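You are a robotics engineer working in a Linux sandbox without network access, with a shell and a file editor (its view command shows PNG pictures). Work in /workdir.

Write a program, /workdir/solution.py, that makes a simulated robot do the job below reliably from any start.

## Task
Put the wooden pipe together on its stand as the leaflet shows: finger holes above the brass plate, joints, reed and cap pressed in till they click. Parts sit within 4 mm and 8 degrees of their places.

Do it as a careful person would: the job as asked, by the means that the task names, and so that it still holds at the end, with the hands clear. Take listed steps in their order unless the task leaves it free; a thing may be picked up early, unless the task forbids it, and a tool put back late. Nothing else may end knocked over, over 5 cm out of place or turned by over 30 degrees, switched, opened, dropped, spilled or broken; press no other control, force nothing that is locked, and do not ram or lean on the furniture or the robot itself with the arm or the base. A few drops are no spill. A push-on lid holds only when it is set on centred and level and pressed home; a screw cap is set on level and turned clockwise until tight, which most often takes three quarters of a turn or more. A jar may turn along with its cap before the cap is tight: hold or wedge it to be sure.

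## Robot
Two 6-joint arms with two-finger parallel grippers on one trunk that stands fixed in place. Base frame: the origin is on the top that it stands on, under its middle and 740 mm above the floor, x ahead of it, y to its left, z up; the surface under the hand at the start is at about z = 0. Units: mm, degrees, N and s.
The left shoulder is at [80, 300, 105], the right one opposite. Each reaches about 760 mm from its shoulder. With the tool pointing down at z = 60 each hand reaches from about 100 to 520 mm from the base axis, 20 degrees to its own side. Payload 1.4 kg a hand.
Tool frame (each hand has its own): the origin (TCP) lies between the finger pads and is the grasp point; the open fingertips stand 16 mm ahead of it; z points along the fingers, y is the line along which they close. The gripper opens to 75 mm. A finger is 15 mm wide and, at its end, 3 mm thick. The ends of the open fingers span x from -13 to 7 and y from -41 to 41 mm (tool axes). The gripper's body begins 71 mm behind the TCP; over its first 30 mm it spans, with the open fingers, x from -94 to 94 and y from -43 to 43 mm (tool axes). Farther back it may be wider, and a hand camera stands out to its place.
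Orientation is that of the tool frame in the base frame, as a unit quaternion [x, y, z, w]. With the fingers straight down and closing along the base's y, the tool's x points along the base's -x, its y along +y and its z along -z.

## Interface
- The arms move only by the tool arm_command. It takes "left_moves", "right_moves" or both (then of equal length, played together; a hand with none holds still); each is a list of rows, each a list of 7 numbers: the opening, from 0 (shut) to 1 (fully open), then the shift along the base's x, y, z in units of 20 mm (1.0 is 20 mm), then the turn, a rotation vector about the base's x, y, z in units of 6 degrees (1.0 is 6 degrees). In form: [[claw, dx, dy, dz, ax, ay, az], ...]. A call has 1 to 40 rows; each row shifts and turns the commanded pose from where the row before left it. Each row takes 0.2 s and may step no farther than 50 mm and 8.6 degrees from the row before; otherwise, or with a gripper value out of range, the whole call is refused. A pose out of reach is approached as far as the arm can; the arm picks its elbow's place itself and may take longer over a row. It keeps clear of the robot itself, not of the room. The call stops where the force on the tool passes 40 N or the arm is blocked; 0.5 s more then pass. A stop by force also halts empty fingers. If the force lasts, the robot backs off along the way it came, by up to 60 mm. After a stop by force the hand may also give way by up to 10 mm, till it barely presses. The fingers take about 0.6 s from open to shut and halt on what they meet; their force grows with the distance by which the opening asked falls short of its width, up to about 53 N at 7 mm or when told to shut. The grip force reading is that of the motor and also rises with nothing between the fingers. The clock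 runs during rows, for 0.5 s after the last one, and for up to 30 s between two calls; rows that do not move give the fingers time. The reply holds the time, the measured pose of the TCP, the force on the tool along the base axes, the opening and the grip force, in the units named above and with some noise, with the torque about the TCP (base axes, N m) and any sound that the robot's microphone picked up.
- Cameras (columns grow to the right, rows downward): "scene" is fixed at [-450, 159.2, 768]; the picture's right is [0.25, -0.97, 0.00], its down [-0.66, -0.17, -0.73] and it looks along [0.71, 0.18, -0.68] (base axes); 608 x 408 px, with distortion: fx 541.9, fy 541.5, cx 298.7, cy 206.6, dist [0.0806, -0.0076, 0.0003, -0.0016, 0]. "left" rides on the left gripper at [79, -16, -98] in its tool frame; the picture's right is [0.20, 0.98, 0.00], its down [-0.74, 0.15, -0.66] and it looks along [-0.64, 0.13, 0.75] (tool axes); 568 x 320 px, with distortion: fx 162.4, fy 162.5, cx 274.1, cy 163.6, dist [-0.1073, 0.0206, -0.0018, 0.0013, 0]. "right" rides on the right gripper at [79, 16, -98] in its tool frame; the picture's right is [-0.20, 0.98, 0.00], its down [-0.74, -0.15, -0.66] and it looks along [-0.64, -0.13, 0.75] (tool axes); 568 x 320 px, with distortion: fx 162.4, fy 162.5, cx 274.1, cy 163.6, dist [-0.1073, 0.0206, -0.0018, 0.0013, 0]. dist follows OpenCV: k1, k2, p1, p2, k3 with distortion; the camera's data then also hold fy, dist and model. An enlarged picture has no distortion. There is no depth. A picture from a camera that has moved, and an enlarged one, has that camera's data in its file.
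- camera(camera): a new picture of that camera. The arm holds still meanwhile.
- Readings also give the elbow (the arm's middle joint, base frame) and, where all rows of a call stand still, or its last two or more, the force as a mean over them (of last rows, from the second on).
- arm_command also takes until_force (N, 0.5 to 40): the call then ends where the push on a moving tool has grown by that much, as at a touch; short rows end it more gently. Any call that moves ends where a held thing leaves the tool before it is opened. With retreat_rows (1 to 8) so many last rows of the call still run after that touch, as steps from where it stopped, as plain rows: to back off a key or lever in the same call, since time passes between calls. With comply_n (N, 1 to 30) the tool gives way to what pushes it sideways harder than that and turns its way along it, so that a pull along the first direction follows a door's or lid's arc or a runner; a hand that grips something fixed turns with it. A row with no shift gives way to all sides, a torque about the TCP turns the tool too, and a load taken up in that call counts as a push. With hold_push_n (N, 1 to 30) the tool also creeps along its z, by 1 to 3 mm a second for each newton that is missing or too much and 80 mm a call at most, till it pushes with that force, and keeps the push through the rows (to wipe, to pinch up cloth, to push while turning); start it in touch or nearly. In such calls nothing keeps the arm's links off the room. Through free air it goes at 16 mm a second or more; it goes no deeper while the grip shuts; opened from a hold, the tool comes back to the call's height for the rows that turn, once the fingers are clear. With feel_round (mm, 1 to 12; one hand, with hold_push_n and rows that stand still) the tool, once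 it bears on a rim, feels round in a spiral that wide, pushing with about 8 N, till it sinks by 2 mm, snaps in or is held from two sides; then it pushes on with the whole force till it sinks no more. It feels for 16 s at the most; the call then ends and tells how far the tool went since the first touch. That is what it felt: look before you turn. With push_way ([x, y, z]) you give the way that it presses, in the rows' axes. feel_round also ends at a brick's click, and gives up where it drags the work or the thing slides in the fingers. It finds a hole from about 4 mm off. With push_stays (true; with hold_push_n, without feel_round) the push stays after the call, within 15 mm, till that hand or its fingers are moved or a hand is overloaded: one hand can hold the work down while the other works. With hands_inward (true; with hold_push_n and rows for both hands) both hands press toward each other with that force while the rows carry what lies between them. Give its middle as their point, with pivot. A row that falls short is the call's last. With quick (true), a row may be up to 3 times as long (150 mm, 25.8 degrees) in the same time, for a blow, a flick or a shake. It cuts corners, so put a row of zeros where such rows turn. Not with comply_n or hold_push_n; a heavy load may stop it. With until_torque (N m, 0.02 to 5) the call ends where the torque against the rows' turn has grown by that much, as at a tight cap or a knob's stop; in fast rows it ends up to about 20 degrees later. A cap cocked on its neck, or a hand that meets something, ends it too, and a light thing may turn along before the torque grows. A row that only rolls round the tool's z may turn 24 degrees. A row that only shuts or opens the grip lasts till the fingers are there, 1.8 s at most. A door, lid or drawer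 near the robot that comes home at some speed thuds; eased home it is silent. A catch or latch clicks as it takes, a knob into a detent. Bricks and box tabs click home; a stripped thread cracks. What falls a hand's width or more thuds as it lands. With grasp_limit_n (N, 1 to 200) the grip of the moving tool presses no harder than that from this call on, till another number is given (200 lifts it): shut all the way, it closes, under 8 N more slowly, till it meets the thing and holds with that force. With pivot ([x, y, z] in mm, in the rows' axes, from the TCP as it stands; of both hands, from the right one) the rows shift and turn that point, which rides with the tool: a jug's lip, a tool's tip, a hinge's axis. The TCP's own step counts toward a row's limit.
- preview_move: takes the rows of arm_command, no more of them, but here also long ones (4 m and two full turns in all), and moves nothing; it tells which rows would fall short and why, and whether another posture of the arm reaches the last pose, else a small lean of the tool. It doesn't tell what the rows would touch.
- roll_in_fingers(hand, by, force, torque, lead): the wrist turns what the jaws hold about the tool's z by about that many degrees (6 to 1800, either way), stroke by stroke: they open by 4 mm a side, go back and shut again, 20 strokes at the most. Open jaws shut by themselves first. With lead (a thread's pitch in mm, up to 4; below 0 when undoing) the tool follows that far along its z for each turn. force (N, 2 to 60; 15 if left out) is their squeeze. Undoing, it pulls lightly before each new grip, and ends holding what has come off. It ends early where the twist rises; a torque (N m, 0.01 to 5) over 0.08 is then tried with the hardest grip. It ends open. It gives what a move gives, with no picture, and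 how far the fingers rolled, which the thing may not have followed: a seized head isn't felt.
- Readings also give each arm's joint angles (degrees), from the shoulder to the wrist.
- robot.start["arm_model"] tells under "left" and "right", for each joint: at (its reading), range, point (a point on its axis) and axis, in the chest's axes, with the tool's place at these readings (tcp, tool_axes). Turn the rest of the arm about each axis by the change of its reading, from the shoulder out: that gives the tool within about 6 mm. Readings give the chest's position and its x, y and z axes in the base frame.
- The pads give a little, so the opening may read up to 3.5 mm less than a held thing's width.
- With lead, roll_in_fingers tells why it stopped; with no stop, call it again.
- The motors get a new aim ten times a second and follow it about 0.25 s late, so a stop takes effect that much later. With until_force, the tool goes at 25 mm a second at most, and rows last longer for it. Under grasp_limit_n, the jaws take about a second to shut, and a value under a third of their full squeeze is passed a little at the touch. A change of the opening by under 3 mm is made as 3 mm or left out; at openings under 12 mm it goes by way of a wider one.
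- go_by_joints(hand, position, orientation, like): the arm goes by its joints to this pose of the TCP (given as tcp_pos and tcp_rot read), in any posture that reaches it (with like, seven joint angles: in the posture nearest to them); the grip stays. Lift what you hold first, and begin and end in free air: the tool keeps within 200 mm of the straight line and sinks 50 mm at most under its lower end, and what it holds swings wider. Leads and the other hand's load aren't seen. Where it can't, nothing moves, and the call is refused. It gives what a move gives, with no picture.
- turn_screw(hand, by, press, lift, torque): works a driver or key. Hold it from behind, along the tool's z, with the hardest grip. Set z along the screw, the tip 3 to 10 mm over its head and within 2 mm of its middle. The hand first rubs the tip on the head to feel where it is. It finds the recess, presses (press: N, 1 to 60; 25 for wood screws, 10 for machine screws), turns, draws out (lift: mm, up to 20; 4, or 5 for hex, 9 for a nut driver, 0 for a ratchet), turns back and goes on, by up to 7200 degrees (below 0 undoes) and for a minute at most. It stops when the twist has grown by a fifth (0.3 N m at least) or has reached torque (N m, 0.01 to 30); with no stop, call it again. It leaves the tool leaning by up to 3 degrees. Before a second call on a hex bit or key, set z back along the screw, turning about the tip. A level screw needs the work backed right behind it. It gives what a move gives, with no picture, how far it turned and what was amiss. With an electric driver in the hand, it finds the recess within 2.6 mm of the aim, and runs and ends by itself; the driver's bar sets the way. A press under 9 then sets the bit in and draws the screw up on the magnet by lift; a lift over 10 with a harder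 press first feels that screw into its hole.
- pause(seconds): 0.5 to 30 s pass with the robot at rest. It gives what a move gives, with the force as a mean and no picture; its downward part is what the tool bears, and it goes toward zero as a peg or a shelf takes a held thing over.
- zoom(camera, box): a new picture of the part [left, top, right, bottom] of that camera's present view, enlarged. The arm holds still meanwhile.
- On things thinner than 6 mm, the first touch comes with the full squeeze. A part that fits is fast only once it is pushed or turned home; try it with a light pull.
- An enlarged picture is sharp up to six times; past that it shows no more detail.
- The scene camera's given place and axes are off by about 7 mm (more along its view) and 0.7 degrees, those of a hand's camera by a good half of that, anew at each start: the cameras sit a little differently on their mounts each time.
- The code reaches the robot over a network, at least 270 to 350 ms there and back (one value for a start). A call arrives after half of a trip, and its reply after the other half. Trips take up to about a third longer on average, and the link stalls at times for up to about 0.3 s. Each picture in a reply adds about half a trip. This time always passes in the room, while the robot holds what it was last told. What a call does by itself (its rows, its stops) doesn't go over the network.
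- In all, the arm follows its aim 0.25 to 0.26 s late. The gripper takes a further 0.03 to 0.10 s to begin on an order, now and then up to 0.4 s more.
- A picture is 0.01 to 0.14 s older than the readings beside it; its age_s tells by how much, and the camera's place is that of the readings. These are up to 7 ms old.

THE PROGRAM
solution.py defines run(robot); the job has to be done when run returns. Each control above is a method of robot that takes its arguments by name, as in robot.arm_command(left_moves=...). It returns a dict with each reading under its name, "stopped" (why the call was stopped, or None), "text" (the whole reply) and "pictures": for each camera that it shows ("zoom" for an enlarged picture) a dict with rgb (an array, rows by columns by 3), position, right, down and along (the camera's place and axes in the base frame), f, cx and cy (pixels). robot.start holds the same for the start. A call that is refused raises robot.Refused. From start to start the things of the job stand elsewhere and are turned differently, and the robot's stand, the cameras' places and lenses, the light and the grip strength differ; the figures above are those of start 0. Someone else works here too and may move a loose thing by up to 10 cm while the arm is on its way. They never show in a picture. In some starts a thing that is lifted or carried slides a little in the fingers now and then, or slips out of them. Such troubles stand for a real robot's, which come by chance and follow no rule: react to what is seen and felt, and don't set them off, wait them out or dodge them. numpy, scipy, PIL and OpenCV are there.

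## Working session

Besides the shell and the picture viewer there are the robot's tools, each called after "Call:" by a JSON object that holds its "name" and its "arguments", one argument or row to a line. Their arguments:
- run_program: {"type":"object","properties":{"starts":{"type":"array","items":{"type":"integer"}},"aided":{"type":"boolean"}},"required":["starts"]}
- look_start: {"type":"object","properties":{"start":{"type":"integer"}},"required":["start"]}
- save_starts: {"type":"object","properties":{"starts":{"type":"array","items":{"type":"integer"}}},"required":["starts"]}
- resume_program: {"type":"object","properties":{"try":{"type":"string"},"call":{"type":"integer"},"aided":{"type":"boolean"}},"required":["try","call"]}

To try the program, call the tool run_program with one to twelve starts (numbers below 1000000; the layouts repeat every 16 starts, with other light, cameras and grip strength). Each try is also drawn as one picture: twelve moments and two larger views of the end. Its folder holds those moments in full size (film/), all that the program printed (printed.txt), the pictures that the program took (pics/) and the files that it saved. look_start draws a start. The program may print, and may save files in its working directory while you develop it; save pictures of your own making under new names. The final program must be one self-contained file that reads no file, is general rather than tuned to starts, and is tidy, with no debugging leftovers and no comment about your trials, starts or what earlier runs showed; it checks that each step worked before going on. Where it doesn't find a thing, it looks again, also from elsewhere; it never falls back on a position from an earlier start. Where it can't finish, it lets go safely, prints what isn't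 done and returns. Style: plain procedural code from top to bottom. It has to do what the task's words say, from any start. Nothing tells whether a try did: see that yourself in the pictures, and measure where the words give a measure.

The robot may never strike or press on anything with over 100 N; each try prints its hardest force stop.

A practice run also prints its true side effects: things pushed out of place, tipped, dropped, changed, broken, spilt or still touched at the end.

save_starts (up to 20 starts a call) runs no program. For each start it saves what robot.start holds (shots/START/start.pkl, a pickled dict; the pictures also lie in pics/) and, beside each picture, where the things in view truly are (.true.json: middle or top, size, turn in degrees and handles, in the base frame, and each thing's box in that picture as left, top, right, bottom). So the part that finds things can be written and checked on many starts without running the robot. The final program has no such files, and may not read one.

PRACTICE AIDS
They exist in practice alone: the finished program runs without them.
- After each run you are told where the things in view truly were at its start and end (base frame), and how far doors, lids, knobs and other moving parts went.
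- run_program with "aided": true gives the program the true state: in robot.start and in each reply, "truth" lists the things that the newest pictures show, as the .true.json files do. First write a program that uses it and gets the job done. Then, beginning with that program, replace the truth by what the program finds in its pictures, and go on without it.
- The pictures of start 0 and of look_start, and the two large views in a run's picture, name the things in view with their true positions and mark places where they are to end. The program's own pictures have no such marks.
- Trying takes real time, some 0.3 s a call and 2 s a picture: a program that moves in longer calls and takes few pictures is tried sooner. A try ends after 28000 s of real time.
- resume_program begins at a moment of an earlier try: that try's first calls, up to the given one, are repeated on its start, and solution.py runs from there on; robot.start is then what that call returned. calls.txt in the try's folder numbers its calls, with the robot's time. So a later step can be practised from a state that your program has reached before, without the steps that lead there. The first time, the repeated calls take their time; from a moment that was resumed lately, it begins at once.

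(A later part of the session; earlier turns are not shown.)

```bash
cd /workdir && cat src/m_fit.py
```

```text
# ---------------------------------------------------------------- fitting the parts

def height_of(w, name):
    return place_of(w, name)[2, 3] - place_of(w, STEPS[name].on)[2, 3]


def tool_for(w, name, height, yaw, aside=(0, 0)):
    return shift(*aside, 0) @ place_for(w, name, height, yaw) @ inverse(spot_of(w, name).pose)


def line_up(w, name, yaw, height):
    """Brings the held part exactly over its place."""
    on = STEPS[name].on
    for _ in range(5):
        rim = place_for(w, name, SHAPES[on].height)
        if not holding(w) or not check(w, [name, on], carry(rim, sleeve(22, -16, 26 + height - SHAPES[on].height))):
            return False
        tool = tool_for(w, name, height, yaw)
        miss = np.linalg.norm(gap(tool, true_tool(w, w.joints))[:2])
        dbg('miss', gap(tool, true_tool(w, w.joints)))  #DEV
        if not reach(w, tool, 4):
            return False
        if miss < 1.5:
            break
    return miss < 4


def bear_down(w, most, depth):
    """Pushes straight down, harder and harder, till a click, a force or a depth. The soft joints get aims to suit."""
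    start, trim, clicked = true_tool(w, w.joints), solve_joints(w.aimed, w.base) - w.joints, set(w.clicked)
    goal, rest, effort = w.joints, np.clip(w.force[Z], -2, 2), torques(w, w.joints)
    for force in np.arange(2.5, 1.15 * most, 2.5):
        aimed = goal + trim + force * effort * (GIVE + FLEX)
        done = leeway(aimed) > -2 and strain(w, as_read(w, aimed)) < 0.96 and command(w, [aimed], 4)
        load = w.force[Z] - rest
        bent = w.joints - load * effort * FLEX
        sunk = start[2, 3] - true_tool(w, bent)[2, 3]
        goal = joints_for(w, shift(0, 0, -sunk) @ start)
        trim += (goal - bent) * [0.2, 0.2, 0.2, 0.6, 0.6, 0.6]
        dbg('bear', force, gap(true_tool(w, bent), start), 'F', w.force, 'w', w.opening, done, 'strain', strain(w, w.aimed))  #DEV
        if not done or w.clicked > clicked or sunk > depth or load > most + 2:
            break
    command(w, np.linspace(solve_joints(w.aimed, w.base), goal, 5)[1:], 4)
    dbg('eased', gap(true_tool(w, w.joints), start), 'F', w.force)  #DEV


def lower(w, tool):
    """Lets the hand straight down to a pose, or till the part meets something."""
    left, lead = true_tool(w, w.joints)[2, 3] - tool[2, 3], 0.8 * lag(w)
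    while left > 0.5:
        lead[2] = np.clip(0.6 * lag(w)[2], -2.5, 2.5)
        done = command(w, [joints_for(w, shift(0, 0, max(left - 3.5, 0)) @ tool)], 2, lead)
        before, left = left, true_tool(w, w.joints)[2, 3] - tool[2, 3]
        dbg('lower', gap(true_tool(w, w.joints), tool), 'F', w.force)  #DEV
        if not done or before - left < 1 or w.force[2] > 8:
            break


def ease_down(w, name, yaw, top, bottom):
    """Lowers the held part from over the height top to bottom. Where it catches, it is tried a little aside."""
    for aside in np.r_[[[0, 0]] * 2, ring(1.2, 0, 4)[:, :2], ring(2.2, 0, 6)[:, :2]]:
        if not line_up(w, name, yaw, top + 6):
            return False
        reach(w, tool_for(w, name, top + 1.5, yaw, aside), 3, 0.35)
        lower(w, tool_for(w, name, bottom, yaw, aside))
        if holding(w) and height_of(w, name) > bottom + 1.5:
            bear_down(w, 3, height_of(w, name) - bottom)
        dbg('inserted', name, height_of(w, name), aside)  #DEV
        if height_of(w, name) < top - 4:
            return True
        straight(w, tool_for(w, name, top + 6, yaw), 4)
    return False


def insert(w, name, yaw):
    """Sets the held part into or onto its place, as far as it goes lightly. The cap has to pass the reed first."""
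    rule = STEPS[name]
    rim = SHAPES[rule.on].height
    if name == "cap":
        note(w, rule.on, place_of(w, rule.on), ON_PIPE)  # this high up, only the view from here is exact enough
        if not ease_down(w, name, yaw, rule.entry, rim + 6):
            return False
    return ease_down(w, name, yaw, rim, rule.seat)


def press_home(w, name):
    """Presses the held part in till it clicks."""
    if holding(w) and name not in w.clicked:
        bear_down(w, 32, height_of(w, name) - STEPS[name].seat + 4)


def leave_on_pipe(w, name):
    """Lets go of a part on the pipe. It can't be lower than its seat, however far the fingers slid."""
    height = max(STEPS[name].seat, height_of(w, name))
    note(w, name, place_for(w, name, height, yaw_of(place_of(w, name))), ON_PIPE)
    back_off(w, name)


def set_down(w, name, T):
    """Puts the held part down gently at T, on the table or in the rack."""
    if travel(w, joints_for(w, shift(0, 0, 40) @ T @ inverse(spot_of(w, name).pose))) and in_hand(w, name):
        tool = T @ inverse(spot_of(w, name).pose)
        reach(w, shift(0, 0, 22 if name in RACKED and T[2, 2] > 0.7 else 6) @ tool, 5)
        lower(w, shift(0, 0, -1) @ tool)
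        note(w, name, T, FALLEN)
        back_off(w, name)


def let_go(w, name):
    """Lets the held part down where it is, till it rests on something, and opens the fingers."""
    lower(w, shift(0, 0, -corners_of(w, name)[:, 2].min()) @ true_tool(w, w.joints))
    note(w, name, place_of(w, name), ON_PIPE)
    back_off(w, name)


def bring(w, name, plan):
    """Carries a part from where it lies to the pipe, or else to where it is easier to take."""
    above = STEPS[name].entry + 20
    if not take(w, name, plan.grip):
        return
    origin = place_of(w, name)
    if origin[2, 2] < 0.7:
        w.faced.discard(name)  # a lying part may have rolled
    straight(w, shift(0, 0, 40) @ true_tool(w, w.joints), 6)
    if in_hand(w, name):
        if plan.relay is not None:
            set_down(w, name, plan.relay)
        elif (travel(w, joints_for(w, tool_for(w, name, above, plan.yaw))) and in_hand(w, name)
              and insert(w, name, plan.yaw)):
            grip = inverse(spot_of(w, name).pose)
            ready = name in w.faced and steady(plan.grip) and abs(facing_error(w, name, plan.yaw)) < 3
            if name == "cap" or (name == "reed" and ready and 13.5 < tip_height(grip) < 20):
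                press_home(w, name)
            leave_on_pipe(w, name)
    if in_hand(w, name):
        if on_pipe(w, name, 50):
            straight(w, shift(0, 0, max(0, above - height_of(w, name))) @ true_tool(w, w.joints), 4)
        for T in [origin, *free_places(w, name, origin)[:20]]:
            if spot_of(w, name).held and holding(w):
                set_down(w, name, T)
    if in_hand(w, name):
        let_go(w, name)
    if spot_of(w, name).held:
        print("The", name, "slipped out of the fingers.")
        forget(w, name)
        set_fingers(w, HOLDS[name].width + SPARE)


def shove(w, name):
    """Pushes a part that the fingers can't get round to where it has more room."""
    plan = plan_shove(w, name)
    if plan:
        tool, push = plan
        set_fingers(w, 0)
        if travel(w, joints_for(w, shift(0, 0, 40) @ tool)) and check(w, [name]):
            if reach(w, tool, 5):
                straight(w, shift(*push) @ tool, 3, until_force=12)
                dbg('shoved', push, gap(true_tool(w, w.joints), shift(*push) @ tool), w.force)  #DEV
                note(w, name, shift(*push) @ place_of(w, name), FALLEN)
                forget(w, name)
                w.handled.add(name)
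            straight(w, shift(0, 0, 40) @ true_tool(w, w.joints), 6)
        set_fingers(w, HOLDS[name].width + SPARE)


def move_stand(w, distance):
    """Sets the stand about that much farther from the arm."""
    T, turns = place_of(w, "stand"), np.arange(-50, 51, 10)
    places = shift(*(distance * turn(Z, bearing(T[:3, 3] - w.base[:3, 3]) + turns)[:, :3, 0]).T) @ T
    gaps = room_for(w, "stand", places)
    place = places[np.argmax(np.minimum(gaps, 25) + 60 * np.cos(np.radians(turns)) - 1000 * (gaps < 6))]
    grips = grasps("stand", AZIMUTHS).reshape(-1, 4, 4)
    merit = ease(w, "stand", T, grips, 15) + ease(w, "stand", place, grips, 15) + 2 * strength(w, T @ grips)
    dbg('room', gaps, merit.max(), place)  #DEV
    if gaps.max() >= 6 and np.isfinite(merit.max()) and take(w, "stand", grips[merit.argmax()]):
        held = inverse(spot_of(w, "stand").pose)
        if straight(w, shift(0, 0, 12) @ T @ held, 3):
            reach(w, shift(0, 0, 12) @ place @ held, 4)
        now = place_of(w, "stand")
        now[2, 3] = 0
        lower(w, now @ held)
        note(w, "stand", shift(*now[:3, 3]) @ turn(Z, yaw_of(now)), ON_TABLE)
        back_off(w, "stand")


def make_room(w):
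    """Makes sure where the stand is, and that the arm has room to get over the pipe; false if it is not found."""
    for _ in range(3):
        if not locate(w, "stand"):
            return False
        distance = np.linalg.norm((place_of(w, "stand") - w.base)[:2, 3])
        if distance > 235 or "stand" in w.handled:
            break
        move_stand(w, max(42, 220 - distance))
    return True


def measure_facing(w, names):
    """Looks at upright joints from round about, till it is sure which way their finger holes face."""
    target = np.mean([middle_of(w, name) for name in names], axis=0)
    near, yaws = bearing(w.base[:3, 3] - target), {name: [] for name in names}
    for view, side in enumerate((0, 100, -100, 50)):
        unsure = [name for name, found in yaws.items()
                  if (np.abs(wrap(np.diff(found))) > 2.5).all() and (found or view < 2 or name not in w.faced)]
        if not unsure:
            break
        azimuth = yaw_of(place_of(w, unsure[-1])) - 90 + side / 5 if unsure[-1] in w.faced else near + side
        if go_look(w, target, 140 + 30 * len(names), from_side(target, azimuth, 20)):
            for name in unsure:
                for camera in (w.hand, "scene"):
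                    pic = picture(w, corners_of(w, name, 8), camera)
                    if recheck(w, pic, name) and find_holes(w, pic, name):
                        yaws[name].append(yaw_of(place_of(w, name)))
    for name, found in yaws.items():
        if found:
            spin_estimate(w, name, np.median(wrap(np.array(found) - found[-1])))
    dbg('yaws', *[np.array(found) for found in yaws.values()], 'stand', yaw_of(place_of(w, "stand")))  #DEV


def stroke(w, name, angle):
    """Turns an upright part where it stands, by the angle or by as much of it as the arm can."""
    T = place_of(w, name)
    grips = grasps(name, AZIMUTHS)
    each, merit, merits = ease(w, name, T, grips, 0, any_side=True), ease(w, name, T, grips, 0), []
    for count in range(1, int(abs(angle) // 10) + 2):
        merit = np.minimum(merit, np.roll(each, -count * int(np.sign(angle)), 0))
        merits.append(merit + min(10 * count, abs(angle)) / 40 + 1.5 * (10 * count > abs(angle) - 1))
    count, i, k = np.unravel_index(np.argmax(merits), np.shape(merits))
    angle = np.clip(angle, -10 * (count + 1), 10 * (count + 1))
    dbg('stroke', angle, np.max(merits), 'az', AZIMUTHS[i], 'tilt', np.degrees(np.arccos(-grips[0, k, 2, 2])))  #DEV
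    if not np.isfinite(np.max(merits)) or not take(w, name, grips[i, k]):
        return False
    axis = shift(*middle_of(w, name))
    start = true_tool(w, w.joints)
    tools = axis @ turn(Z, np.linspace(0, angle, int(abs(angle) / 3.5) + 3)) @ inverse(axis) @ start
    while len(tools) > 1 and not in_reach(w, joints_for(w, tools)):
        w.refused.append(joints_for(w, tools[-1]))
        tools = tools[:len(tools) * 2 // 3]
    if command(w, joints_for(w, tools), lead=0.5 * lag(w)):
        home_in(w, tools[-1])
    dbg('turned', gap(true_tool(w, w.joints), tools[-1]), 'F', w.force)  #DEV
    if name in w.clicked:
        for other in w.clicked - {name}:
            spin_estimate(w, other, gap(true_tool(w, w.joints), start)[5])
    note(w, name, place_of(w, name), ON_PIPE)
    back_off(w, name)
    return True


def face(w, name):
    """Turns a joint on the pipe till its finger holes are over the plate, or the reed till its flat side is."""
    for _ in range(10 if name in HOLES else 6):
        if name in HOLES:
            measure_facing(w, sorted({"thick joint", name}, reverse=True))
        error = facing_error(w, name, yaw_of(place_of(w, name))) if name in w.faced else 100
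        dbg('facing error', error)  #DEV
        if abs(error) < (2 if name in HOLES else 4):
            return True
        stroke(w, name, error)
        if name == "reed":
            inspect(w, name, 20)
    return False


def take_in_place(w, name):
    """Takes a part on the pipe so that the hand can press it down."""
    T, grips = place_of(w, name), grasps(name, AZIMUTHS).reshape(-1, 4, 4)
    merit = ease(w, name, T, grips, 0) + strength(w, T @ grips)
    dbg('in place', merit.max(), 'tilt', np.degrees(np.arccos(-grips[merit.argmax(), 2, 2])))  #DEV
    return np.isfinite(merit.max()) and take(w, name, grips[merit.argmax()])


def on_pipe(w, name, play=None):
    """Whether a part is thought to be upright on the pipe, no more than play above its seat."""
    if name not in STEPS or name not in w.things or STEPS[name].on not in w.things:
        return False
    T, play = place_of(w, name), play or (25 if STEPS[name].clicks else 3)
    miss = gap(T, place_for(w, name, STEPS[name].seat))
    return np.linalg.norm(miss[:2]) < 13 and -4 < miss[2] < play and T[2, 2] > 0.95


def locate(w, name):
    """Makes sure where a loose thing is, and searches for it if it has gone."""
    for attempt in range(4):
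        centre = w.lost[name][:3, 3] if name in w.lost else np.mean(w.table, axis=0)
        if name not in w.things and name in w.handled & set(STEPS):
            seat = place_for(w, name, STEPS[name].seat + 4 * STEPS[name].clicks)
            if np.linalg.norm(centre[:2] - seat[:2, 3]) < 30:  # it may have dropped into its place
                note(w, name, seat, ON_PIPE)
                if inspect(w, name, 20) and on_pipe(w, name):
                    return True
                forget(w, name)
        if name not in w.things and name in RACKED:
            locate(w, "rack")
        if name not in w.things and not search(w, SHAPES, centre, 120 * (1 + attempt), 14):
            w.handled.add(name)
        if name in w.things:
            if inspect(w, name):
                return True
            forget(w, name)
    return False


def turn_aside(w, angles):
    """Turns the pipe on its peg, if need be, till its finger holes face away from the arm by one of these angles."""
    for _ in range(3):
        T = place_of(w, "thick joint")
        excess = min(wrap(angles + bearing(w.base[:3, 3] - T[:3, 3]) + 90 - yaw_of(T)), key=abs)
        if abs(excess) < 10:
            break
        stroke(w, "thick joint", excess)
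        measure_facing(w, ["thick joint"])


def fetch(w, name):
    """Finds a part and brings it to the pipe. A part in the rack is first turned there, so that it arrives facing right."""
    for _ in range(12):
        if not locate(w, name) or on_pipe(w, name):
            return
        racked = name in RACKED and place_of(w, name)[2, 2] > 0.7
        if racked and name in HOLES:
            measure_facing(w, [name])
        if racked and name not in w.faced and stroke(w, name, 120):
            continue
        plan = plan_carry(w, name)
        if plan and racked and plan.relay is None and name in w.faced:
            error = facing_error(w, name, plan.yaw)
            if abs(error) > 1 and stroke(w, name, error):
                continue
        if plan:
            bring(w, name, plan)
        else:
            shove(w, name)
        if on_pipe(w, name):
            return
        if name == "bell" and not make_room(w):
            return


def fit_part(w, name):
    """One step of the leaflet, tried till it is seen to be done."""
    w.part, clicks = name, STEPS[name].clicks
    if name in RACKED:  # the slim joint's holes have to show, and the fingers need the reed's flat sides
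        turn_aside(w, np.array([-105, -75, 75, 105]) if name == "reed" else np.arange(-120, 121, 10))
    for _ in range(7):
        if not on_pipe(w, name):
            fetch(w, name)
            if not on_pipe(w, name):
                return False
        if not inspect(w, name, 20):
            if name not in w.clicked:
                forget(w, name)
            continue
        dbg('on pipe', name, gap(place_of(w, name), place_for(w, name, STEPS[name].seat))[:3], 'tilt', np.degrees(np.arccos(min(place_of(w, name)[2, 2], 1))))  #DEV
        if on_pipe(w, name, 6 if clicks else 3) and (name in w.clicked or not clicks):
            return not clicks or face(w, "thick joint")
        w.clicked.discard(name)
        if clicks and on_pipe(w, name) and (name == "cap" or face(w, name) or name == "reed") and take_in_place(w, name):
            press_home(w, name)
            leave_on_pipe(w, name)
    return False


def lean_of(w):
    return (middle_of(w, "cap") - middle_of(w, "stand")) * [1, 1, 0]


def straighten(w):
    """The joints have some play: moves the top of the pipe till it is seen to stand over the peg."""
    inspect(w, "stand")
    beyond = np.zeros(3)  # the pipe springs back part of the way
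    for tolerance in (2, 2.2, 2.4, 2.6, 2.8, 3, 3.4, 3.8):
        seen = inspect(w, "cap", 20)
        dbg('lean', lean_of(w), 'beyond', beyond)  #DEV
        if seen and np.linalg.norm(lean_of(w)) < tolerance:
            return True
        if seen and take_in_place(w, "cap"):
            beyond = np.clip(0.7 * beyond + 0.6 * lean_of(w), -5, 5)
            reach(w, shift(*-lean_of(w) - beyond) @ true_tool(w, w.joints), 2, 0.4)
            dbg('straightened', lean_of(w), w.force)  #DEV
            reach(w, shift(*-lean_of(w)) @ true_tool(w, w.joints), 2, 0.4)
            note(w, "cap", place_of(w, "cap"), ON_PIPE)
            back_off(w, "cap")
    return False
```

```bash
cd /workdir && ls runs | tail -14 && cat harness.py && cat t_tr.py && cat tmp/sol_drop.py && cat show.py
```

```text
019_start46
025_start46
026_start48
026_start49
026_start50
026_start51
026_start52
026_start53
026_start54
026_start55
026_start56
026_start57
026_start58
026_start59
"development harness: traces pipe.py, logs replies, keeps snapshots and checkpoints"
import sys,pickle,time,copy,traceback,os
import numpy as np, cv2
import pipe as P
from dev import Log
from types import SimpleNamespace
np.set_printoptions(suppress=True,linewidth=250,precision=1,floatmode='fixed')
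cv2.setNumThreads(1)
NAMES={'pipe stand':'stand','joint rack':'rack','pipe bell':'bell','wide ferrule':'wide ferrule','narrow ferrule':'narrow ferrule','thick pipe joint':'thick joint','slim pipe joint':'slim joint','cane reed':'reed','reed cap':'cap','leaflet':'leaflet'}
def tpose(t): return P.shift(*t['centre'])@P.turn(2,t['yaw'])@P.turn(1,t['tilt'])@P.shift(0,0,-t['size'][2]/2)
def brief(v):
    if isinstance(v,SimpleNamespace): return '' if hasattr(v,'robot') else '<pic>' if hasattr(v,'rgb') else '<ns>'
    if isinstance(v,np.ndarray): return 'T'+str(v[:3,3]) if v.shape==(4,4) else str(v) if v.size<9 else 'arr%s'%(v.shape,)
    if isinstance(v,(float,np.floating)): return '%.2f'%v
    if isinstance(v,dict): return '{..}'
    if isinstance(v,(list,tuple)): return '['+','.join(brief(a) for a in v[:10])+']'
    if callable(v): return 'fn'
    return str(v)
class H:
    def __init__(s,robot,traced,quiet=(),checkpoints=(),base=0):
        s.R=Log(robot); s.f=open('trace.txt','w'); s.depth=0; s.snaps={}; s.w=None; s.base=base; s.t0=time.process_time(); P.dbg=s.dbg; s.known={}
        for n in traced: s.trace(n,n in quiet,n in checkpoints)
        for n in('observe','discover'): s.snap(n)
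        pic=P.picture
        def picture(w,*a,**k):
            p=pic(w,*a,**k); p.index=len(s.R.items)-1; s.shot(w,p); return p
        P.picture=picture
    def now(s): return next((r['t'] for n,k,r,t in s.R.items[::-1] if 't' in r),0)
    def dbg(s,*a): print('%4d %6.1f '%(s.base+len(s.R.items)-1,s.now())+'  '*s.depth+' '.join(brief(v) for v in a),file=s.f,flush=True)
    def trace(s,name,quiet,check):
        f=getattr(P,name)
        def g(*a,**k):
            if a and isinstance(a[0],SimpleNamespace) and hasattr(a[0],'robot'): s.w=a[0]
            if check: s.check(s.w,name)
            args=','.join(x for x in [brief(v) for v in a]+['%s=%s'%(n,brief(v)) for n,v in k.items()] if x)
            if not quiet: s.dbg(name+'('+args+')')
            s.depth+=1
            try: r=f(*a,**k)
            finally: s.depth-=1
            if quiet: s.dbg(name+'('+args+')','->',r)
            elif r is not None: s.dbg(' ->',r)
            return r
        setattr(P,name,g)
    def shot(s,w,p):
        s.snaps[p.index]=SimpleNamespace(**{k:v for k,v in vars(w).items() if k not in('robot','sightings','spots','things','random','lenses')},things={n:i for i,n in enumerate(w.things)},spots=[copy.copy(P.spot_of(w,n)) for n in w.things],sightings=[])
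    def snap(s,name):
        f=getattr(P,name)
        def g(w,pic,*a,**k):
            r=f(w,pic,*a,**k); s.shot(w,pic); return r
        setattr(P,name,g)
    def check(s,w,tag=''):
        n=s.base+len(s.R.items)-1; r=w.robot; w.robot=None; pickle.dump(w,open('w_%d.pkl'%n,'wb')); w.robot=r; s.dbg('CHECKPOINT',n,tag)
    def truth(s):
        for n,k,r,t in s.R.items:
            for x in r.get('truth') or []: s.known[NAMES[x['name']]]=tpose(x)
        return s.known
    def compare(s,w):
        tr=s.truth(); names=[n for n in w.things if n in tr and n not in('leaflet',)]
        if len(names)<2: return
        a=np.array([P.carry(P.place_of(w,n),[P.SHAPES[n].middle])[0] for n in names]); b=np.array([P.carry(tr[n],[P.SHAPES[n].middle])[0] for n in names])
        ok=np.linalg.norm(a-b,axis=1)<50
        if ok.sum()<2: ok[:]=True
        u,v=a[ok]-a[ok].mean(0),b[ok]-b[ok].mean(0); ang=np.degrees(np.arctan2((u[:,0]*v[:,1]-u[:,1]*v[:,0]).sum(),(u[:,:2]*v[:,:2]).sum()))
        A=P.shift(*b[ok].mean(0)[:2],0)@P.turn(2,ang)@P.shift(*-a[ok].mean(0)[:2],0); out=[]
        for n in P.SHAPES:
            if n not in w.things: out.append(n[:5]+' MISSING'); continue
            if n not in tr: continue
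            T=A@P.place_of(w,n); m=[P.SHAPES[n].middle]; d=P.carry(T,m)[0]-P.carry(tr[n],m)[0]
            out.append('%s %.1f/%.1f t%.0f'%(n[:5],np.linalg.norm(d[:2]),d[2],np.degrees(np.arccos(np.clip(T[:3,2]@tr[n][:3,2],-1,1))))+(' y%.0f'%P.gap(T,tr[n])[5] if n in('stand','rack','leaflet','reed') else ''))
        s.dbg('VS TRUTH','|'.join(out)); return '|'.join(out)
    def close(s):
        s.dbg('END cpu %.0f'%(time.process_time()-s.t0)); s.R.save(); pickle.dump(s.snaps,open('snaps.pkl','wb'))
def resume(path,call,h):
    w=pickle.load(open('/workdir/runs/%s/w_%d.pkl'%(path,call),'rb')); w.robot=h.R; h.w=w; h.base=call; return w
_resume=resume
def resume(path,call,h):
    w=_resume(path,call,h)
    for k,v in dict(tints=np.zeros((2,len(P.TINTS),len(P.TINTS))),width=0,slipped=False).items():
        if not hasattr(w,k): setattr(w,k,v)
    if not w.tints.any():
        for c,p in w.lenses.items():
            if c=='scene': P.read_picture(w,p,False)
        P.picture(w)
    return w
def sabotage(h,names,seed):
    "practice only: drops each of these parts once on its way, to try the recovery"
    rng=np.random.default_rng(seed); left=set(names); cmd=P.command
    def command(w,postures,*a,**opt):
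        n=w.part
        if n in left and n in w.things and P.spot_of(w,n).held and sys._getframe(1).f_code.co_name=='travel' and len(postures)>3:
            left.discard(n); k=int(rng.integers(1,len(postures)-1)); cmd(w,postures[:k])
            w.claw=(w.opening+12)/75; cmd(w,postures[k:k+3]); w.claw=0; cmd(w,[w.joints]*2)
            h.dbg('DROPPED',n,k,len(postures),P.true_tool(w,w.joints)); w.slipped=True; w.aimed=w.read
            return False
        return cmd(w,postures,*a,**opt)
    P.command=command
"python3 t_tr.py RUN lo hi name name..: truth call by call"
from t_util import *
run,lo,hi,*names=sys.argv[1:]; it=pickle.load(open('runs/'+run+'/log.pkl','rb')); last=None
for i,(n,a,r,t) in enumerate(it):
    tr={NAMES[x['name']]:x for x in r.get('truth') or []}
    if int(lo)<=i<=int(hi):
        s=' | '.join('%s %s t%s'%(m[:4],np.array(tr[m]['centre']).astype(int),tr[m]['tilt']) for m in tr if any(m.startswith(x) for x in names)); h=[x[:-6] for x in a if x.endswith('_moves')]
        if s!=last or (h and n=='arm_command'): print(i,n[:4],s,*([r[h[0]+'_tcp_pos'],r[h[0]+'_ft_force'],len(a[h[0]+'_moves']),(r['stopped'] or '')[:60]] if h and n=='arm_command' else []))
        last=s
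import sys; sys.path.insert(0,'/workdir')
from harness import *
TR='survey search calibrate make_room fit_part fetch locate inspect bring shove take line_up insert set_down leave_on_pipe measure_facing stroke face take_in_place press_home straighten turn_aside step_back let_go forget'.split(); Q='go_look travel observe'.split()
def run(robot):
    h=H(robot,TR+Q,quiet=Q,checkpoints=['fit_part','face','take_in_place','make_room','straighten','shove'])
    seed=int(abs(robot.start['pictures']['scene']['position'][0])*10); rng=np.random.default_rng(seed)
    names=[str(n) for n in rng.choice(list(P.STEPS),4,False,np.array([1.2,.8,1.2,.8,1.2,2,1])/8.2)]; sabotage(h,names,seed)
    forced={names[0]}; plan=P.plan_carry; h.dbg('DROPS',names)
    def plan_carry(w,n):
        if n in forced and n in w.handled and P.spot_of(w,n).slack==P.FALLEN and P.room_for(w,n,P.shift(0,0,1)@P.place_of(w,n))<45: forced.discard(n); return None
        return plan(w,n)
    P.plan_carry=plan_carry
    try: h.check(P.run(h.R))
    except Exception: h.dbg(traceback.format_exc()); print(traceback.format_exc()[-400:])
    h.close()
"python3 show.py RUN i j k ... : overlays of the pictures with these call numbers (a-b: range)"
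from t_util import *
def shots(run):
    it=load('runs/'+run); sn=pickle.load(open(f'runs/{run}/snaps.pkl','rb')); return it,sn
def get(it,sn,i):
    w=sn[i]; return w,read_picture(w,it[i][2]['pictures']['zoom'],it[i][1]['camera']!='scene')
if __name__=='__main__':
    run=sys.argv[1]; it,sn=shots(run); opt=dict(a.split('=') for a in sys.argv[2:] if '=' in a); base=int(open(f'runs/{run}/trace.txt').readline().split()[0]) if 'rel' in opt else 0
    want=[]
    for a in sys.argv[2:]:
        if '=' not in a: lo,hi=(a.split('-')*2)[:2]; want+=[i for i in sorted(sn) if int(lo)<=i+base<=int(hi)]
    ims=[]; k=float(opt.get('k',1))
    for i in want or sorted(sn):
        w,pic=get(it,sn,i); im=draw(w,pic,[] if 'raw' in opt else None,k=max(k,1),c=(0,255,0),balls='balls' in opt); im=cv2.resize(im,None,fx=320*max(k,1)/im.shape[0],fy=320*max(k,1)/im.shape[0],interpolation=cv2.INTER_AREA); im=cv2.copyMakeBorder(im,0,0,0,max(0,int(568*max(k,1))-im.shape[1]),0)
        cv2.putText(im,str(i+base),(5,25),0,.9,(0,0,255),2); ims.append(im)
    mont(ims,'tmp/m.png',int(opt.get('c',3)),min(k,1))
```

```bash
cd /workdir && python3 t_tr.py 026_start58 440 760 rack reed slim | awk '{print}' | cut -c1-200 | grep -v "^[0-9]* arm_ *\[" | awk 'BEGIN{l=""} {k=$0; sub(/^[0-9]+ [a-z_]+ /,"",k); if (match(k,/rack \[[^]]*\] t[0-9.]*/)) {r=substr(k,RSTART,RLENGTH); if (r!=l) print; l=r}}' | head -30
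```

```text
440 arm_ slim [ 497 -456   61] t0 | reed [ 543 -491   33] t0 | rack [ 497 -456   12] t0 [489.8, -422.4, 100.7] [1.2, -0.4, 0.9] 2 
449 arm_ slim [ 492 -590   13] t91 | reed [ 562 -449    5] t89 | rack [ 482 -438   12] t180 [474.8, -453.6, 228.4] [0.8, 1.5, -0.4] 3 
```

```bash
cd /workdir && awk '$1>=440 && $1<=720' runs/026_start58/trace.txt | grep -v "recheck\|lower\|seek\|observe\|travel(\|go_look\| -> " | cut -c1-170 | head -150
```

```text
 443  653.8         gripped 22.40 [ 0.4  0.1 -0.8 -0.1  0.1  0.1]
 449  661.1         TEXT heard: thud
 450  662.3         DROPPED slim joint 2 23 T[ 475.6 -453.2  234.9]
 450  662.3       forget(slim joint)
 451  663.8     locate(slim joint)
 451  663.8       locate(rack)
 451  663.8         inspect(rack)
 460  673.5         forget(rack)
 460  673.5         search({..},[ 497.3 -451.5   -0.1],240,14)
 466  688.8         inspect(rack)
 472  697.1       inspect(slim joint)
 475  701.0         holes slim joint 305 1.18 0.27 4
 478  705.8         holes slim joint 304 1.46 0.90 4
 478  705.8         holes at -56.35 yaw -134.93 stand 41.83
 478  705.8     plan slim joint -3.79 pick -1.49 put -2.30 spin 56.35 az 305 tilt 105.00 roll 0 h [42 -2  7  0] feasible 13 337
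 478  705.8     bring(slim joint,<ns>)
 478  705.8       take(slim joint,T[-3.5 -5.2 38.3])
 486  717.7         gripped 23.70 [ 0.1  0.8 -0.4 -0.0  0.2 -0.1]
 493  728.5       insert(slim joint,291.07)
 493  728.5         line_up(slim joint,291.07,113.00)
 495  728.5           miss [ -0.2  -0.8 -10.9  -0.2  -0.9  -0.0]
 507  746.2         bear 2.50 [-0.2 -0.5 -4.6 -0.2  0.9 -0.1] F [-0.1 -0.2  2.3] w 23.70 True strain 0.15
 508  747.8         eased [ 0.3  0.6 -4.0  0.1  0.1 -0.2] F [ 0.5 -1.1 -0.9]
 508  747.8         inserted slim joint 99.86 [0.0 0.0]
 508  747.8       leave_on_pipe(slim joint)
 510  751.8   inspect(slim joint,20)
 513  755.6     holes slim joint 0 1.22 0.39 4
 513  755.6     holes at 1.07 yaw -68.17 stand 41.90
 516  760.9   on pipe slim joint [ 0.0 -1.9  8.7] tilt 2.03
 516  760.9   CHECKPOINT 516 face
 516  760.9   face(slim joint)
 516  760.9     measure_facing([thick joint,slim joint])
 519  763.8       holes thick joint 0 0.00 -0.35 0
 520  763.8       holes thick joint 359 1.14 0.54 3
 520  763.8       holes at -0.74 yaw 41.68 stand 41.89
 521  763.8       holes slim joint 355 1.37 0.97 4
 521  763.8       holes at -6.46 yaw -74.65 stand 41.89
 522  763.8       holes slim joint 3 0.88 0.23 4
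 525  769.0       holes thick joint 297 0.01 0.68 3
 526  769.0       holes thick joint 0 1.14 0.54 3
 526  769.0       holes at -0.14 yaw 41.54 stand 41.89
 527  769.0       holes slim joint 1 1.50 0.93 4
 527  769.0       holes at 0.31 yaw -74.35 stand 41.89
 528  769.0       holes slim joint 0 1.04 0.20 2
 528  769.0       yaws [41.7 41.5] [-74.7 -74.3] stand 41.89
 528  769.0     facing error 116.11
 528  769.0     stroke(slim joint,116.11)
 528  769.0       stroke 90.00 1.31 az 35 tilt 67.50
 528  769.0       take(slim joint,T[-5.9 -4.1 74.8])
 536  783.4         gripped 22.40 [ 0.7  0.1 -0.5 -0.1  0.2 -0.3]
 542  794.5       turned [-0.6 -0.2 -1.0 -0.1  0.0  0.0] F [-0.9  0.2  0.4]
 544  798.5     measure_facing([thick joint,slim joint])
 547  801.8       holes thick joint 23 0.52 0.23 3
 548  801.8       holes thick joint 25 0.59 0.27 3
 549  801.8       holes slim joint 3 1.13 0.88 4
 549  801.8       holes at 2.72 yaw 18.23 stand 41.87
 550  801.8       holes slim joint 1 0.20 0.74 1
 553  807.2       holes thick joint 28 0.66 0.21 2
 554  807.2       holes thick joint 0 0.00 0.54 0
 555  807.2       holes slim joint 0 1.34 0.91 4
 555  807.2       holes at 0.83 yaw 19.07 stand 41.87
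 556  807.2       yaws [] [18.2 19.1] stand 41.87
 556  807.2     facing error 22.96
 556  807.2     stroke(slim joint,22.96)
 556  807.2       stroke 22.96 1.46 az 335 tilt 90.00
 556  807.2       take(slim joint,T[-6.3  3.0 72.0])
 564  823.2         gripped 22.40 [-0.0  0.5  0.5  0.1  0.0 -0.2]
 567  827.2       turned [-0.3  0.2 -0.0 -0.0 -0.2  0.0] F [-2.0  1.0  1.8]
 569  831.2     measure_facing([thick joint,slim joint])
 572  836.9       holes thick joint 19 0.03 0.21 2
 573  836.9       holes thick joint 30 0.12 0.21 3
 574  836.9       holes slim joint 0 1.26 0.58 4
 574  836.9       holes at 0.74 yaw 42.37 stand 41.86
 575  836.9       holes slim joint 1 1.16 0.59 4
 575  836.9       holes at 1.84 yaw 44.20 stand 41.86
 578  841.6       holes thick joint 257 0.02 0.34 3
 579  841.6       holes thick joint 30 0.07 0.21 3
 582  851.5       holes thick joint 0 0.00 -0.63 0
 583  851.5       holes thick joint 30 0.07 0.21 3
 586  858.9       holes thick joint 211 0.02 0.30 3
 587  858.9       holes thick joint 316 0.01 0.76 1
 587  858.9       yaws [] [42.4 44.2] stand 41.85
 587  858.9     facing error -1.67
 587  858.9   CHECKPOINT 587 take_in_place
 587  858.9   take_in_place(slim joint)
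 587  858.9     in place -1.68 tilt 45.00
 587  858.9     take(slim joint,T[-5.2  3.7 77.5])
 596  872.2       gripped 22.40 [ 0.0  0.2  0.1 -0.1 -0.2  0.1]
 596  872.2   press_home(slim joint)
 597  873.6     bear 2.50 [ 0.0  0.4 -0.7  0.1  0.2  0.0] F [-1.1 -1.3  1.4] w 22.40 True strain 0.07
 598  875.1     bear 5.00 [ 0.9  0.1  0.5  0.1 -0.1  0.0] F [0.6 0.0 6.8] w 22.40 True strain 0.15
 599  876.6     bear 7.50 [ 1.0  0.2 -1.0  0.2  0.4 -0.0] F [-0.9  0.5  6.0] w 22.40 True strain 0.23
 600  878.0     bear 10.00 [ 0.6  0.1  0.2  0.2 -0.2 -0.0] F [ 0.1 -0.2 13.1] w 22.40 True strain 0.30
 601  879.5     bear 12.50 [-0.7  0.6 -3.5  0.2  1.1  0.1] F [-0.2 -0.6 10.5] w 22.40 True strain 0.37
 602  880.9     TEXT heard: snap
 602  880.9     bear 15.00 [-0.4  0.0 -6.2  0.1  0.5 -0.1] F [ 0.9 -1.2 15.3] w 22.40 True strain 0.42
 603  884.6     eased [-1.2  0.9 -5.9 -0.3 -0.0 -0.1] F [1.7 0.0 3.3]
 603  884.6   leave_on_pipe(slim joint)
 605  888.5   inspect(slim joint,20)
 611  896.2   on pipe slim joint [-2.6 -1.6  0.6] tilt 1.97
 611  896.2   CHECKPOINT 611 face
 611  896.2   face(thick joint)
 611  896.2     measure_facing([thick joint])
 614  901.8       holes thick joint 250 0.01 0.86 3
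 615  901.8       holes thick joint 30 0.08 0.21 3
 618  908.0       holes thick joint 22 0.00 0.19 0
 619  908.0       holes thick joint 353 0.01 0.61 2
 622  917.3       holes thick joint 223 0.07 0.21 2
 623  917.3       holes thick joint 30 0.15 0.21 3
 626  925.1       holes thick joint 342 0.01 0.40 3
 627  925.1       yaws [] stand 41.86
 627  925.1     facing error 100
 627  925.1     stroke(thick joint,100)
 627  925.1       stroke 100 2.73 az 275 tilt 67.50
 627  925.1       take(thick joint,T[-0.5  5.4 42.1])
 635  942.9         gripped 28.60 [-0.5 -0.4 -0.3 -0.1  0.3  0.3]
 641  954.6       turned [-0.7  0.8 -0.2  0.3  0.4  0.1] F [-6.0 -1.3  3.1]
 643  958.5     measure_facing([thick joint])
 646  961.0       holes thick joint 120 0.02 0.83 3
 647  961.0       holes thick joint 144 0.09 0.20 2
 650  966.3       holes thick joint 151 0.01 0.21 2
 651  966.3       holes thick joint 183 0.04 0.61 1
 654  976.5       holes thick joint 44 1.30 0.93 3
 654  976.5       holes at 44.34 yaw -173.93 stand 41.87
 655  976.5       holes thick joint 100 0.04 0.20 3
 658  979.6       holes thick joint 1 1.39 0.94 3
 658  979.6       holes at 0.12 yaw -173.81 stand 41.87
 659  979.6       holes thick joint 100 0.05 0.21 3
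 659  979.6       yaws [-173.9 -173.8] stand 41.86
 659  979.6     facing error -144.27
 659  979.6     stroke(thick joint,-144.27)
 659  979.6       stroke -120.00 1.58 az 235 tilt 67.50
 659  979.6       take(thick joint,T[ 3.1  4.4 42.1])
 668  999.1         gripped 28.30 [-0.6  0.9 -0.2  0.3  0.5 -0.2]
 674 1012.0       turned [-0.3 -0.6 -0.2 -0.4  0.4  0.1] F [-2.9 -4.3 -1.2]
 676 1015.7     measure_facing([thick joint])
 679 1023.9       holes thick joint 1 1.02 0.20 2
 680 1023.9       holes thick joint 356 1.05 0.32 2
 683 1027.3       holes thick joint 0 1.34 0.46 3
 683 1027.3       holes at 1.50 yaw 67.70 stand 41.86
 684 1027.3       holes thick joint 218 0.07 0.20 2
 687 1030.5       holes thick joint 359 1.33 0.44 3
 687 1030.5       holes at -0.11 yaw 67.59 stand 41.86
 688 1030.5       yaws [67.7 67.6] stand 41.86
 688 1030.5     facing error -25.78
 688 1030.5     stroke(thick joint,-25.78)
 688 1030.5       stroke -25.78 1.26 az 325 tilt 75.00
 688 1030.5       take(thick joint,T[-4.4  3.1 69.4])
 700 1047.3         gripped 26.80 [ 0.1 -0.1  1.0 -0.1 -0.2  0.0]
 702 1050.5       turned [-0.3 -0.3  0.3 -0.4 -0.0 -0.1] F [-1.4 -1.8 -0.4]
```

```bash
cd /workdir && awk '$1>=395 && $1<=452' runs/026_start58/trace.txt | cut -c1-170 | head -90; python3 t_tr.py 026_start58 436 452 rack reed slim | cut -c1-200; OMP_NUM_THREADS=1 python3 show.py 026_start58 440-460 c=3 k=1
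```

```text
 395  585.4           recheck narrow ferrule hand 1.68 1.68 241 surprise 0.13 [ 0.1 -0.0 -0.0 -0.0 -0.0  0.0]
 395  585.4           recheck thick joint hand 1.42 1.39 159 surprise 3.34 [ 0.1  0.4 -0.1 -0.1 -0.1 -0.0]
 396  585.4           recheck narrow ferrule scene 1.69 1.65 52 surprise 2.05 [-0.1 -0.0  0.1  0.0  0.0 -0.0]
 396  585.4           recheck thick joint scene 1.42 1.44 197 surprise 0.22 [ 0.1 -0.0 -0.0 -0.0 -0.0  0.0]
 396  585.4           miss [ -0.2   1.6 -13.8   0.1  -0.1   0.5]
 399  591.1           recheck narrow ferrule hand 1.67 1.67 242 surprise 0.19 [ 0.0 -0.0  0.0 -0.0 -0.0  0.0]
 399  591.1           recheck thick joint hand 1.37 1.35 121 surprise 0.97 [ 0.0  0.2  0.0  0.1 -0.0 -0.0]
 400  591.1           recheck narrow ferrule scene 1.51 1.51 54 surprise 2.17 [-0.1 -0.0  0.0  0.0  0.0  0.0]
 400  591.1           recheck thick joint scene 1.54 1.54 152 surprise 0.30 [ 0.0 -0.0 -0.0 -0.0 -0.0  0.0]
 400  591.1           miss [-0.4 -0.1  0.2  0.1  0.0 -0.0]
 405  598.0          -> True
 408  601.5         lower [ 0.5 -0.1  9.5 -0.0 -0.1  0.1] F [-2.0 -0.1 -0.9]
 409  602.8         lower [ 0.1 -0.1  5.5  0.0 -0.1  0.0] F [ 1.8 -0.5  1.3]
 410  604.0         lower [ 0.1 -0.1  1.9  0.0 -0.1  0.0] F [ 1.7 -0.7  1.1]
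 411  605.3         lower [-0.2 -0.4  0.7  0.0 -0.2  0.0] F [ 2.6 -0.1  3.1]
 412  606.4         lower [-0.1 -0.6  0.5 -0.1 -0.4  0.0] F [0.4 0.1 3.2]
 412  606.4         inserted narrow ferrule 95.54 [0.0 0.0]
 412  606.4        -> True
 412  606.4       leave_on_pipe(narrow ferrule)
 414  610.3   inspect(narrow ferrule,20)
 416  613.3       travel([22.4 18.6 73.3 67.9 22.6 -0.9]) -> True
 416  613.3     go_look([ 420.0 -277.5  172.3],145.65,fn) -> True
 417  613.3     recheck narrow ferrule hand 1.69 1.69 263 surprise 1.73 [ 0.3 -1.5 -1.8 -2.0  0.6 -0.0]
 419  617.2       travel([-14.7  14.1  71.3  69.8 -30.0 -36.5]) -> True
 419  617.2     go_look([ 420.4 -278.8  170.4],145.65,fn) -> True
 420  617.2     recheck narrow ferrule hand 1.59 1.60 243 surprise 2.73 [-0.7  0.8  0.7  0.2  0.1 -0.0]
 420  617.2    -> True
 420  617.2   on pipe narrow ferrule [-0.5 -0.8 -0.7] tilt 1.83
 420  617.2  -> True
 420  617.2 CHECKPOINT 420 fit_part
 420  617.2 fit_part(slim joint)
 420  617.2   turn_aside(arr(25,))
 420  617.2   fetch(slim joint)
 420  617.2     locate(slim joint)
 420  617.2       inspect(slim joint)
 422  621.9           travel([-17.2  27.7  64.1  58.3  -6.9  24.9]) -> True
 422  621.9         go_look([ 498.0 -452.0   60.4],184.09,fn) -> True
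 423  621.9         recheck slim joint hand 1.24 1.24 201 surprise 2.48 [ 0.0 -0.2 -0.0  0.0 -0.0 -0.0]
 423  621.9         holes slim joint 278 0.11 0.20 2
 425  627.9           travel([-18.6  22.4  71.3  62.3  -5.0 -80.2]) -> True
 425  627.9         go_look([ 498.0 -452.2   60.4],184.09,fn) -> True
 426  627.9         recheck slim joint hand 1.35 1.33 178 surprise 3.38 [-0.1 -0.1 -0.1  0.0  0.0 -0.0]
 426  627.9         holes slim joint 288 1.42 0.54 4
 426  627.9         holes at -71.53 yaw -71.25 stand 41.82
 426  627.9        -> True
 426  627.9      -> True
 426  627.9     measure_facing([slim joint])
 428  631.8         travel([-25.7  15.1  93.2  61.4 -38.6 -80.1]) -> True
 428  631.8       go_look([ 498.0 -452.3   60.3],170,fn) -> True
 429  631.8       recheck slim joint hand 1.25 1.26 195 surprise 2.72 [-0.0 -0.0 -0.0  0.0  0.1 -0.0]
 429  631.8       holes slim joint 0 1.41 0.91 4
 429  631.8       holes at 0.62 yaw -70.63 stand 41.82
 430  631.8       recheck slim joint scene 1.36 1.36 201 surprise 2.11 [-0.0 -0.1  0.0 -0.1  0.0  0.0]
 430  631.8       holes slim joint 2 1.04 0.30 4
 432  635.3         travel([-35.9  16.7  88.9  57.8 -45.7 -89.1]) -> True
 432  635.3       go_look([ 498.0 -452.3   60.3],170,fn) -> True
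 433  635.3       recheck slim joint hand 1.21 1.32 199 surprise 7.98 [-0.2  0.1  0.1  0.0  0.0  0.0]
 433  635.3       holes slim joint 359 1.45 0.86 4
 433  635.3       holes at -1.51 yaw -72.14 stand 41.82
 434  635.3       recheck slim joint scene 1.37 1.37 202 surprise 2.14 [ 0.0 -0.1  0.0 -0.1  0.0  0.0]
 434  635.3       holes slim joint 1 1.03 0.28 4
 434  635.3       yaws [-70.6 -72.1] stand 41.82
 434  635.3     plan slim joint -1.94 pick -0.92 put -1.03 spin 355 az 355 tilt 52.50 roll 0 h [74 -2  7  0] feasible 317 337
 434  635.3     bring(slim joint,<ns>)
 434  635.3       take(slim joint,T[-6.7  0.6 76.7])
 437  647.0         travel([-1.0 28.6 79.9 57.3 51.3 62.8]) -> True
 438  647.0         recheck slim joint hand 1.15 1.45 149 surprise 19.39 [-0.2 -0.0  0.0  0.0 -0.0 -0.0]
 439  647.0         recheck slim joint scene 1.32 1.33 202 surprise 1.67 [ 0.0 -0.0  0.0 -0.0  0.0  0.0]
 443  653.8         gripped 22.40 [ 0.4  0.1 -0.8 -0.1  0.1  0.1]
 443  653.8        -> True
 445  656.1       recheck slim joint hand 1.34 1.34 128 surprise 1.34 [-0.8 -1.1  0.1  0.5  1.1  0.0]
 446  656.1       recheck slim joint scene 1.35 1.35 178 surprise 2.73 [ 0.1 -0.4 -0.0 -1.0 -0.1  0.0]
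 449  661.1         TEXT heard: thud
 450  662.3         DROPPED slim joint 2 23 T[ 475.6 -453.2  234.9]
 450  662.3       travel([ -9.2  -1.7  83.5  61.1 -34.9 -36.4]) -> False
 450  662.3       forget(slim joint)
 451  663.8     locate(slim joint)
 451  663.8       locate(rack)
 451  663.8         inspect(rack)
436 prev slim [ 497 -456   61] t0 | reed [ 543 -491   33] t0 | rack [ 497 -456   12] t0
437 arm_ slim [ 497 -456   61] t0 | reed [ 543 -491   33] t0 | rack [ 497 -456   12] t0 [490.4, -411.2, 109.8] [2.4, 0.8, 1.2] 33 
440 arm_ slim [ 497 -456   61] t0 | reed [ 543 -491   33] t0 | rack [ 497 -456   12] t0 [489.8, -422.4, 100.7] [1.2, -0.4, 0.9] 2 
441 arm_ slim [ 497 -456   61] t0 | reed [ 543 -491   33] t0 | rack [ 497 -456   12] t0 [495.9, -445.6, 82.0] [-0.1, -0.4, 0.4] 4 
442 arm_ slim [ 497 -456   61] t0 | reed [ 543 -491   33] t0 | rack [ 497 -456   12] t0 [496.4, -446.4, 80.7] [-1.6, 1.1, -0.1] 1 
443 arm_ slim [ 498 -456   61] t1 | reed [ 543 -491   33] t0 | rack [ 497 -456   12] t0 [496.8, -446.1, 80.2] [-2.0, 0.3, 0.0] 2 
444 arm_ slim [ 498 -456   99] t1 | reed [ 543 -491   33] t0 | rack [ 497 -456   12] t0 [496.9, -445.9, 118.7] [-1.7, 0.1, -1.7] 7 
448 arm_ slim [ 495 -459  139] t2 | reed [ 543 -491   33] t0 | rack [ 497 -456   12] t0 [492.7, -449.0, 157.9] [0.2, -0.5, -1.6] 2 
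449 arm_ slim [ 492 -590   13] t91 | reed [ 562 -449    5] t89 | rack [ 482 -438   12] t180 [474.8, -453.6, 228.4] [0.8, 1.5, -0.4] 3 
450 arm_ slim [ 450 -628   12] t91 | reed [ 561 -449    5] t90 | rack [ 482 -438   12] t180 [476.1, -453.7, 228.2] [-1.3, 0.3, -1.1] 2 
451 arm_ slim [ 450 -629   12] t91 | reed [ 561 -449    5] t90 | rack [ 482 -438   12] t180 [476.1, -454.7, 227.6] [1.6, 0.7, 0.2] 2 
```

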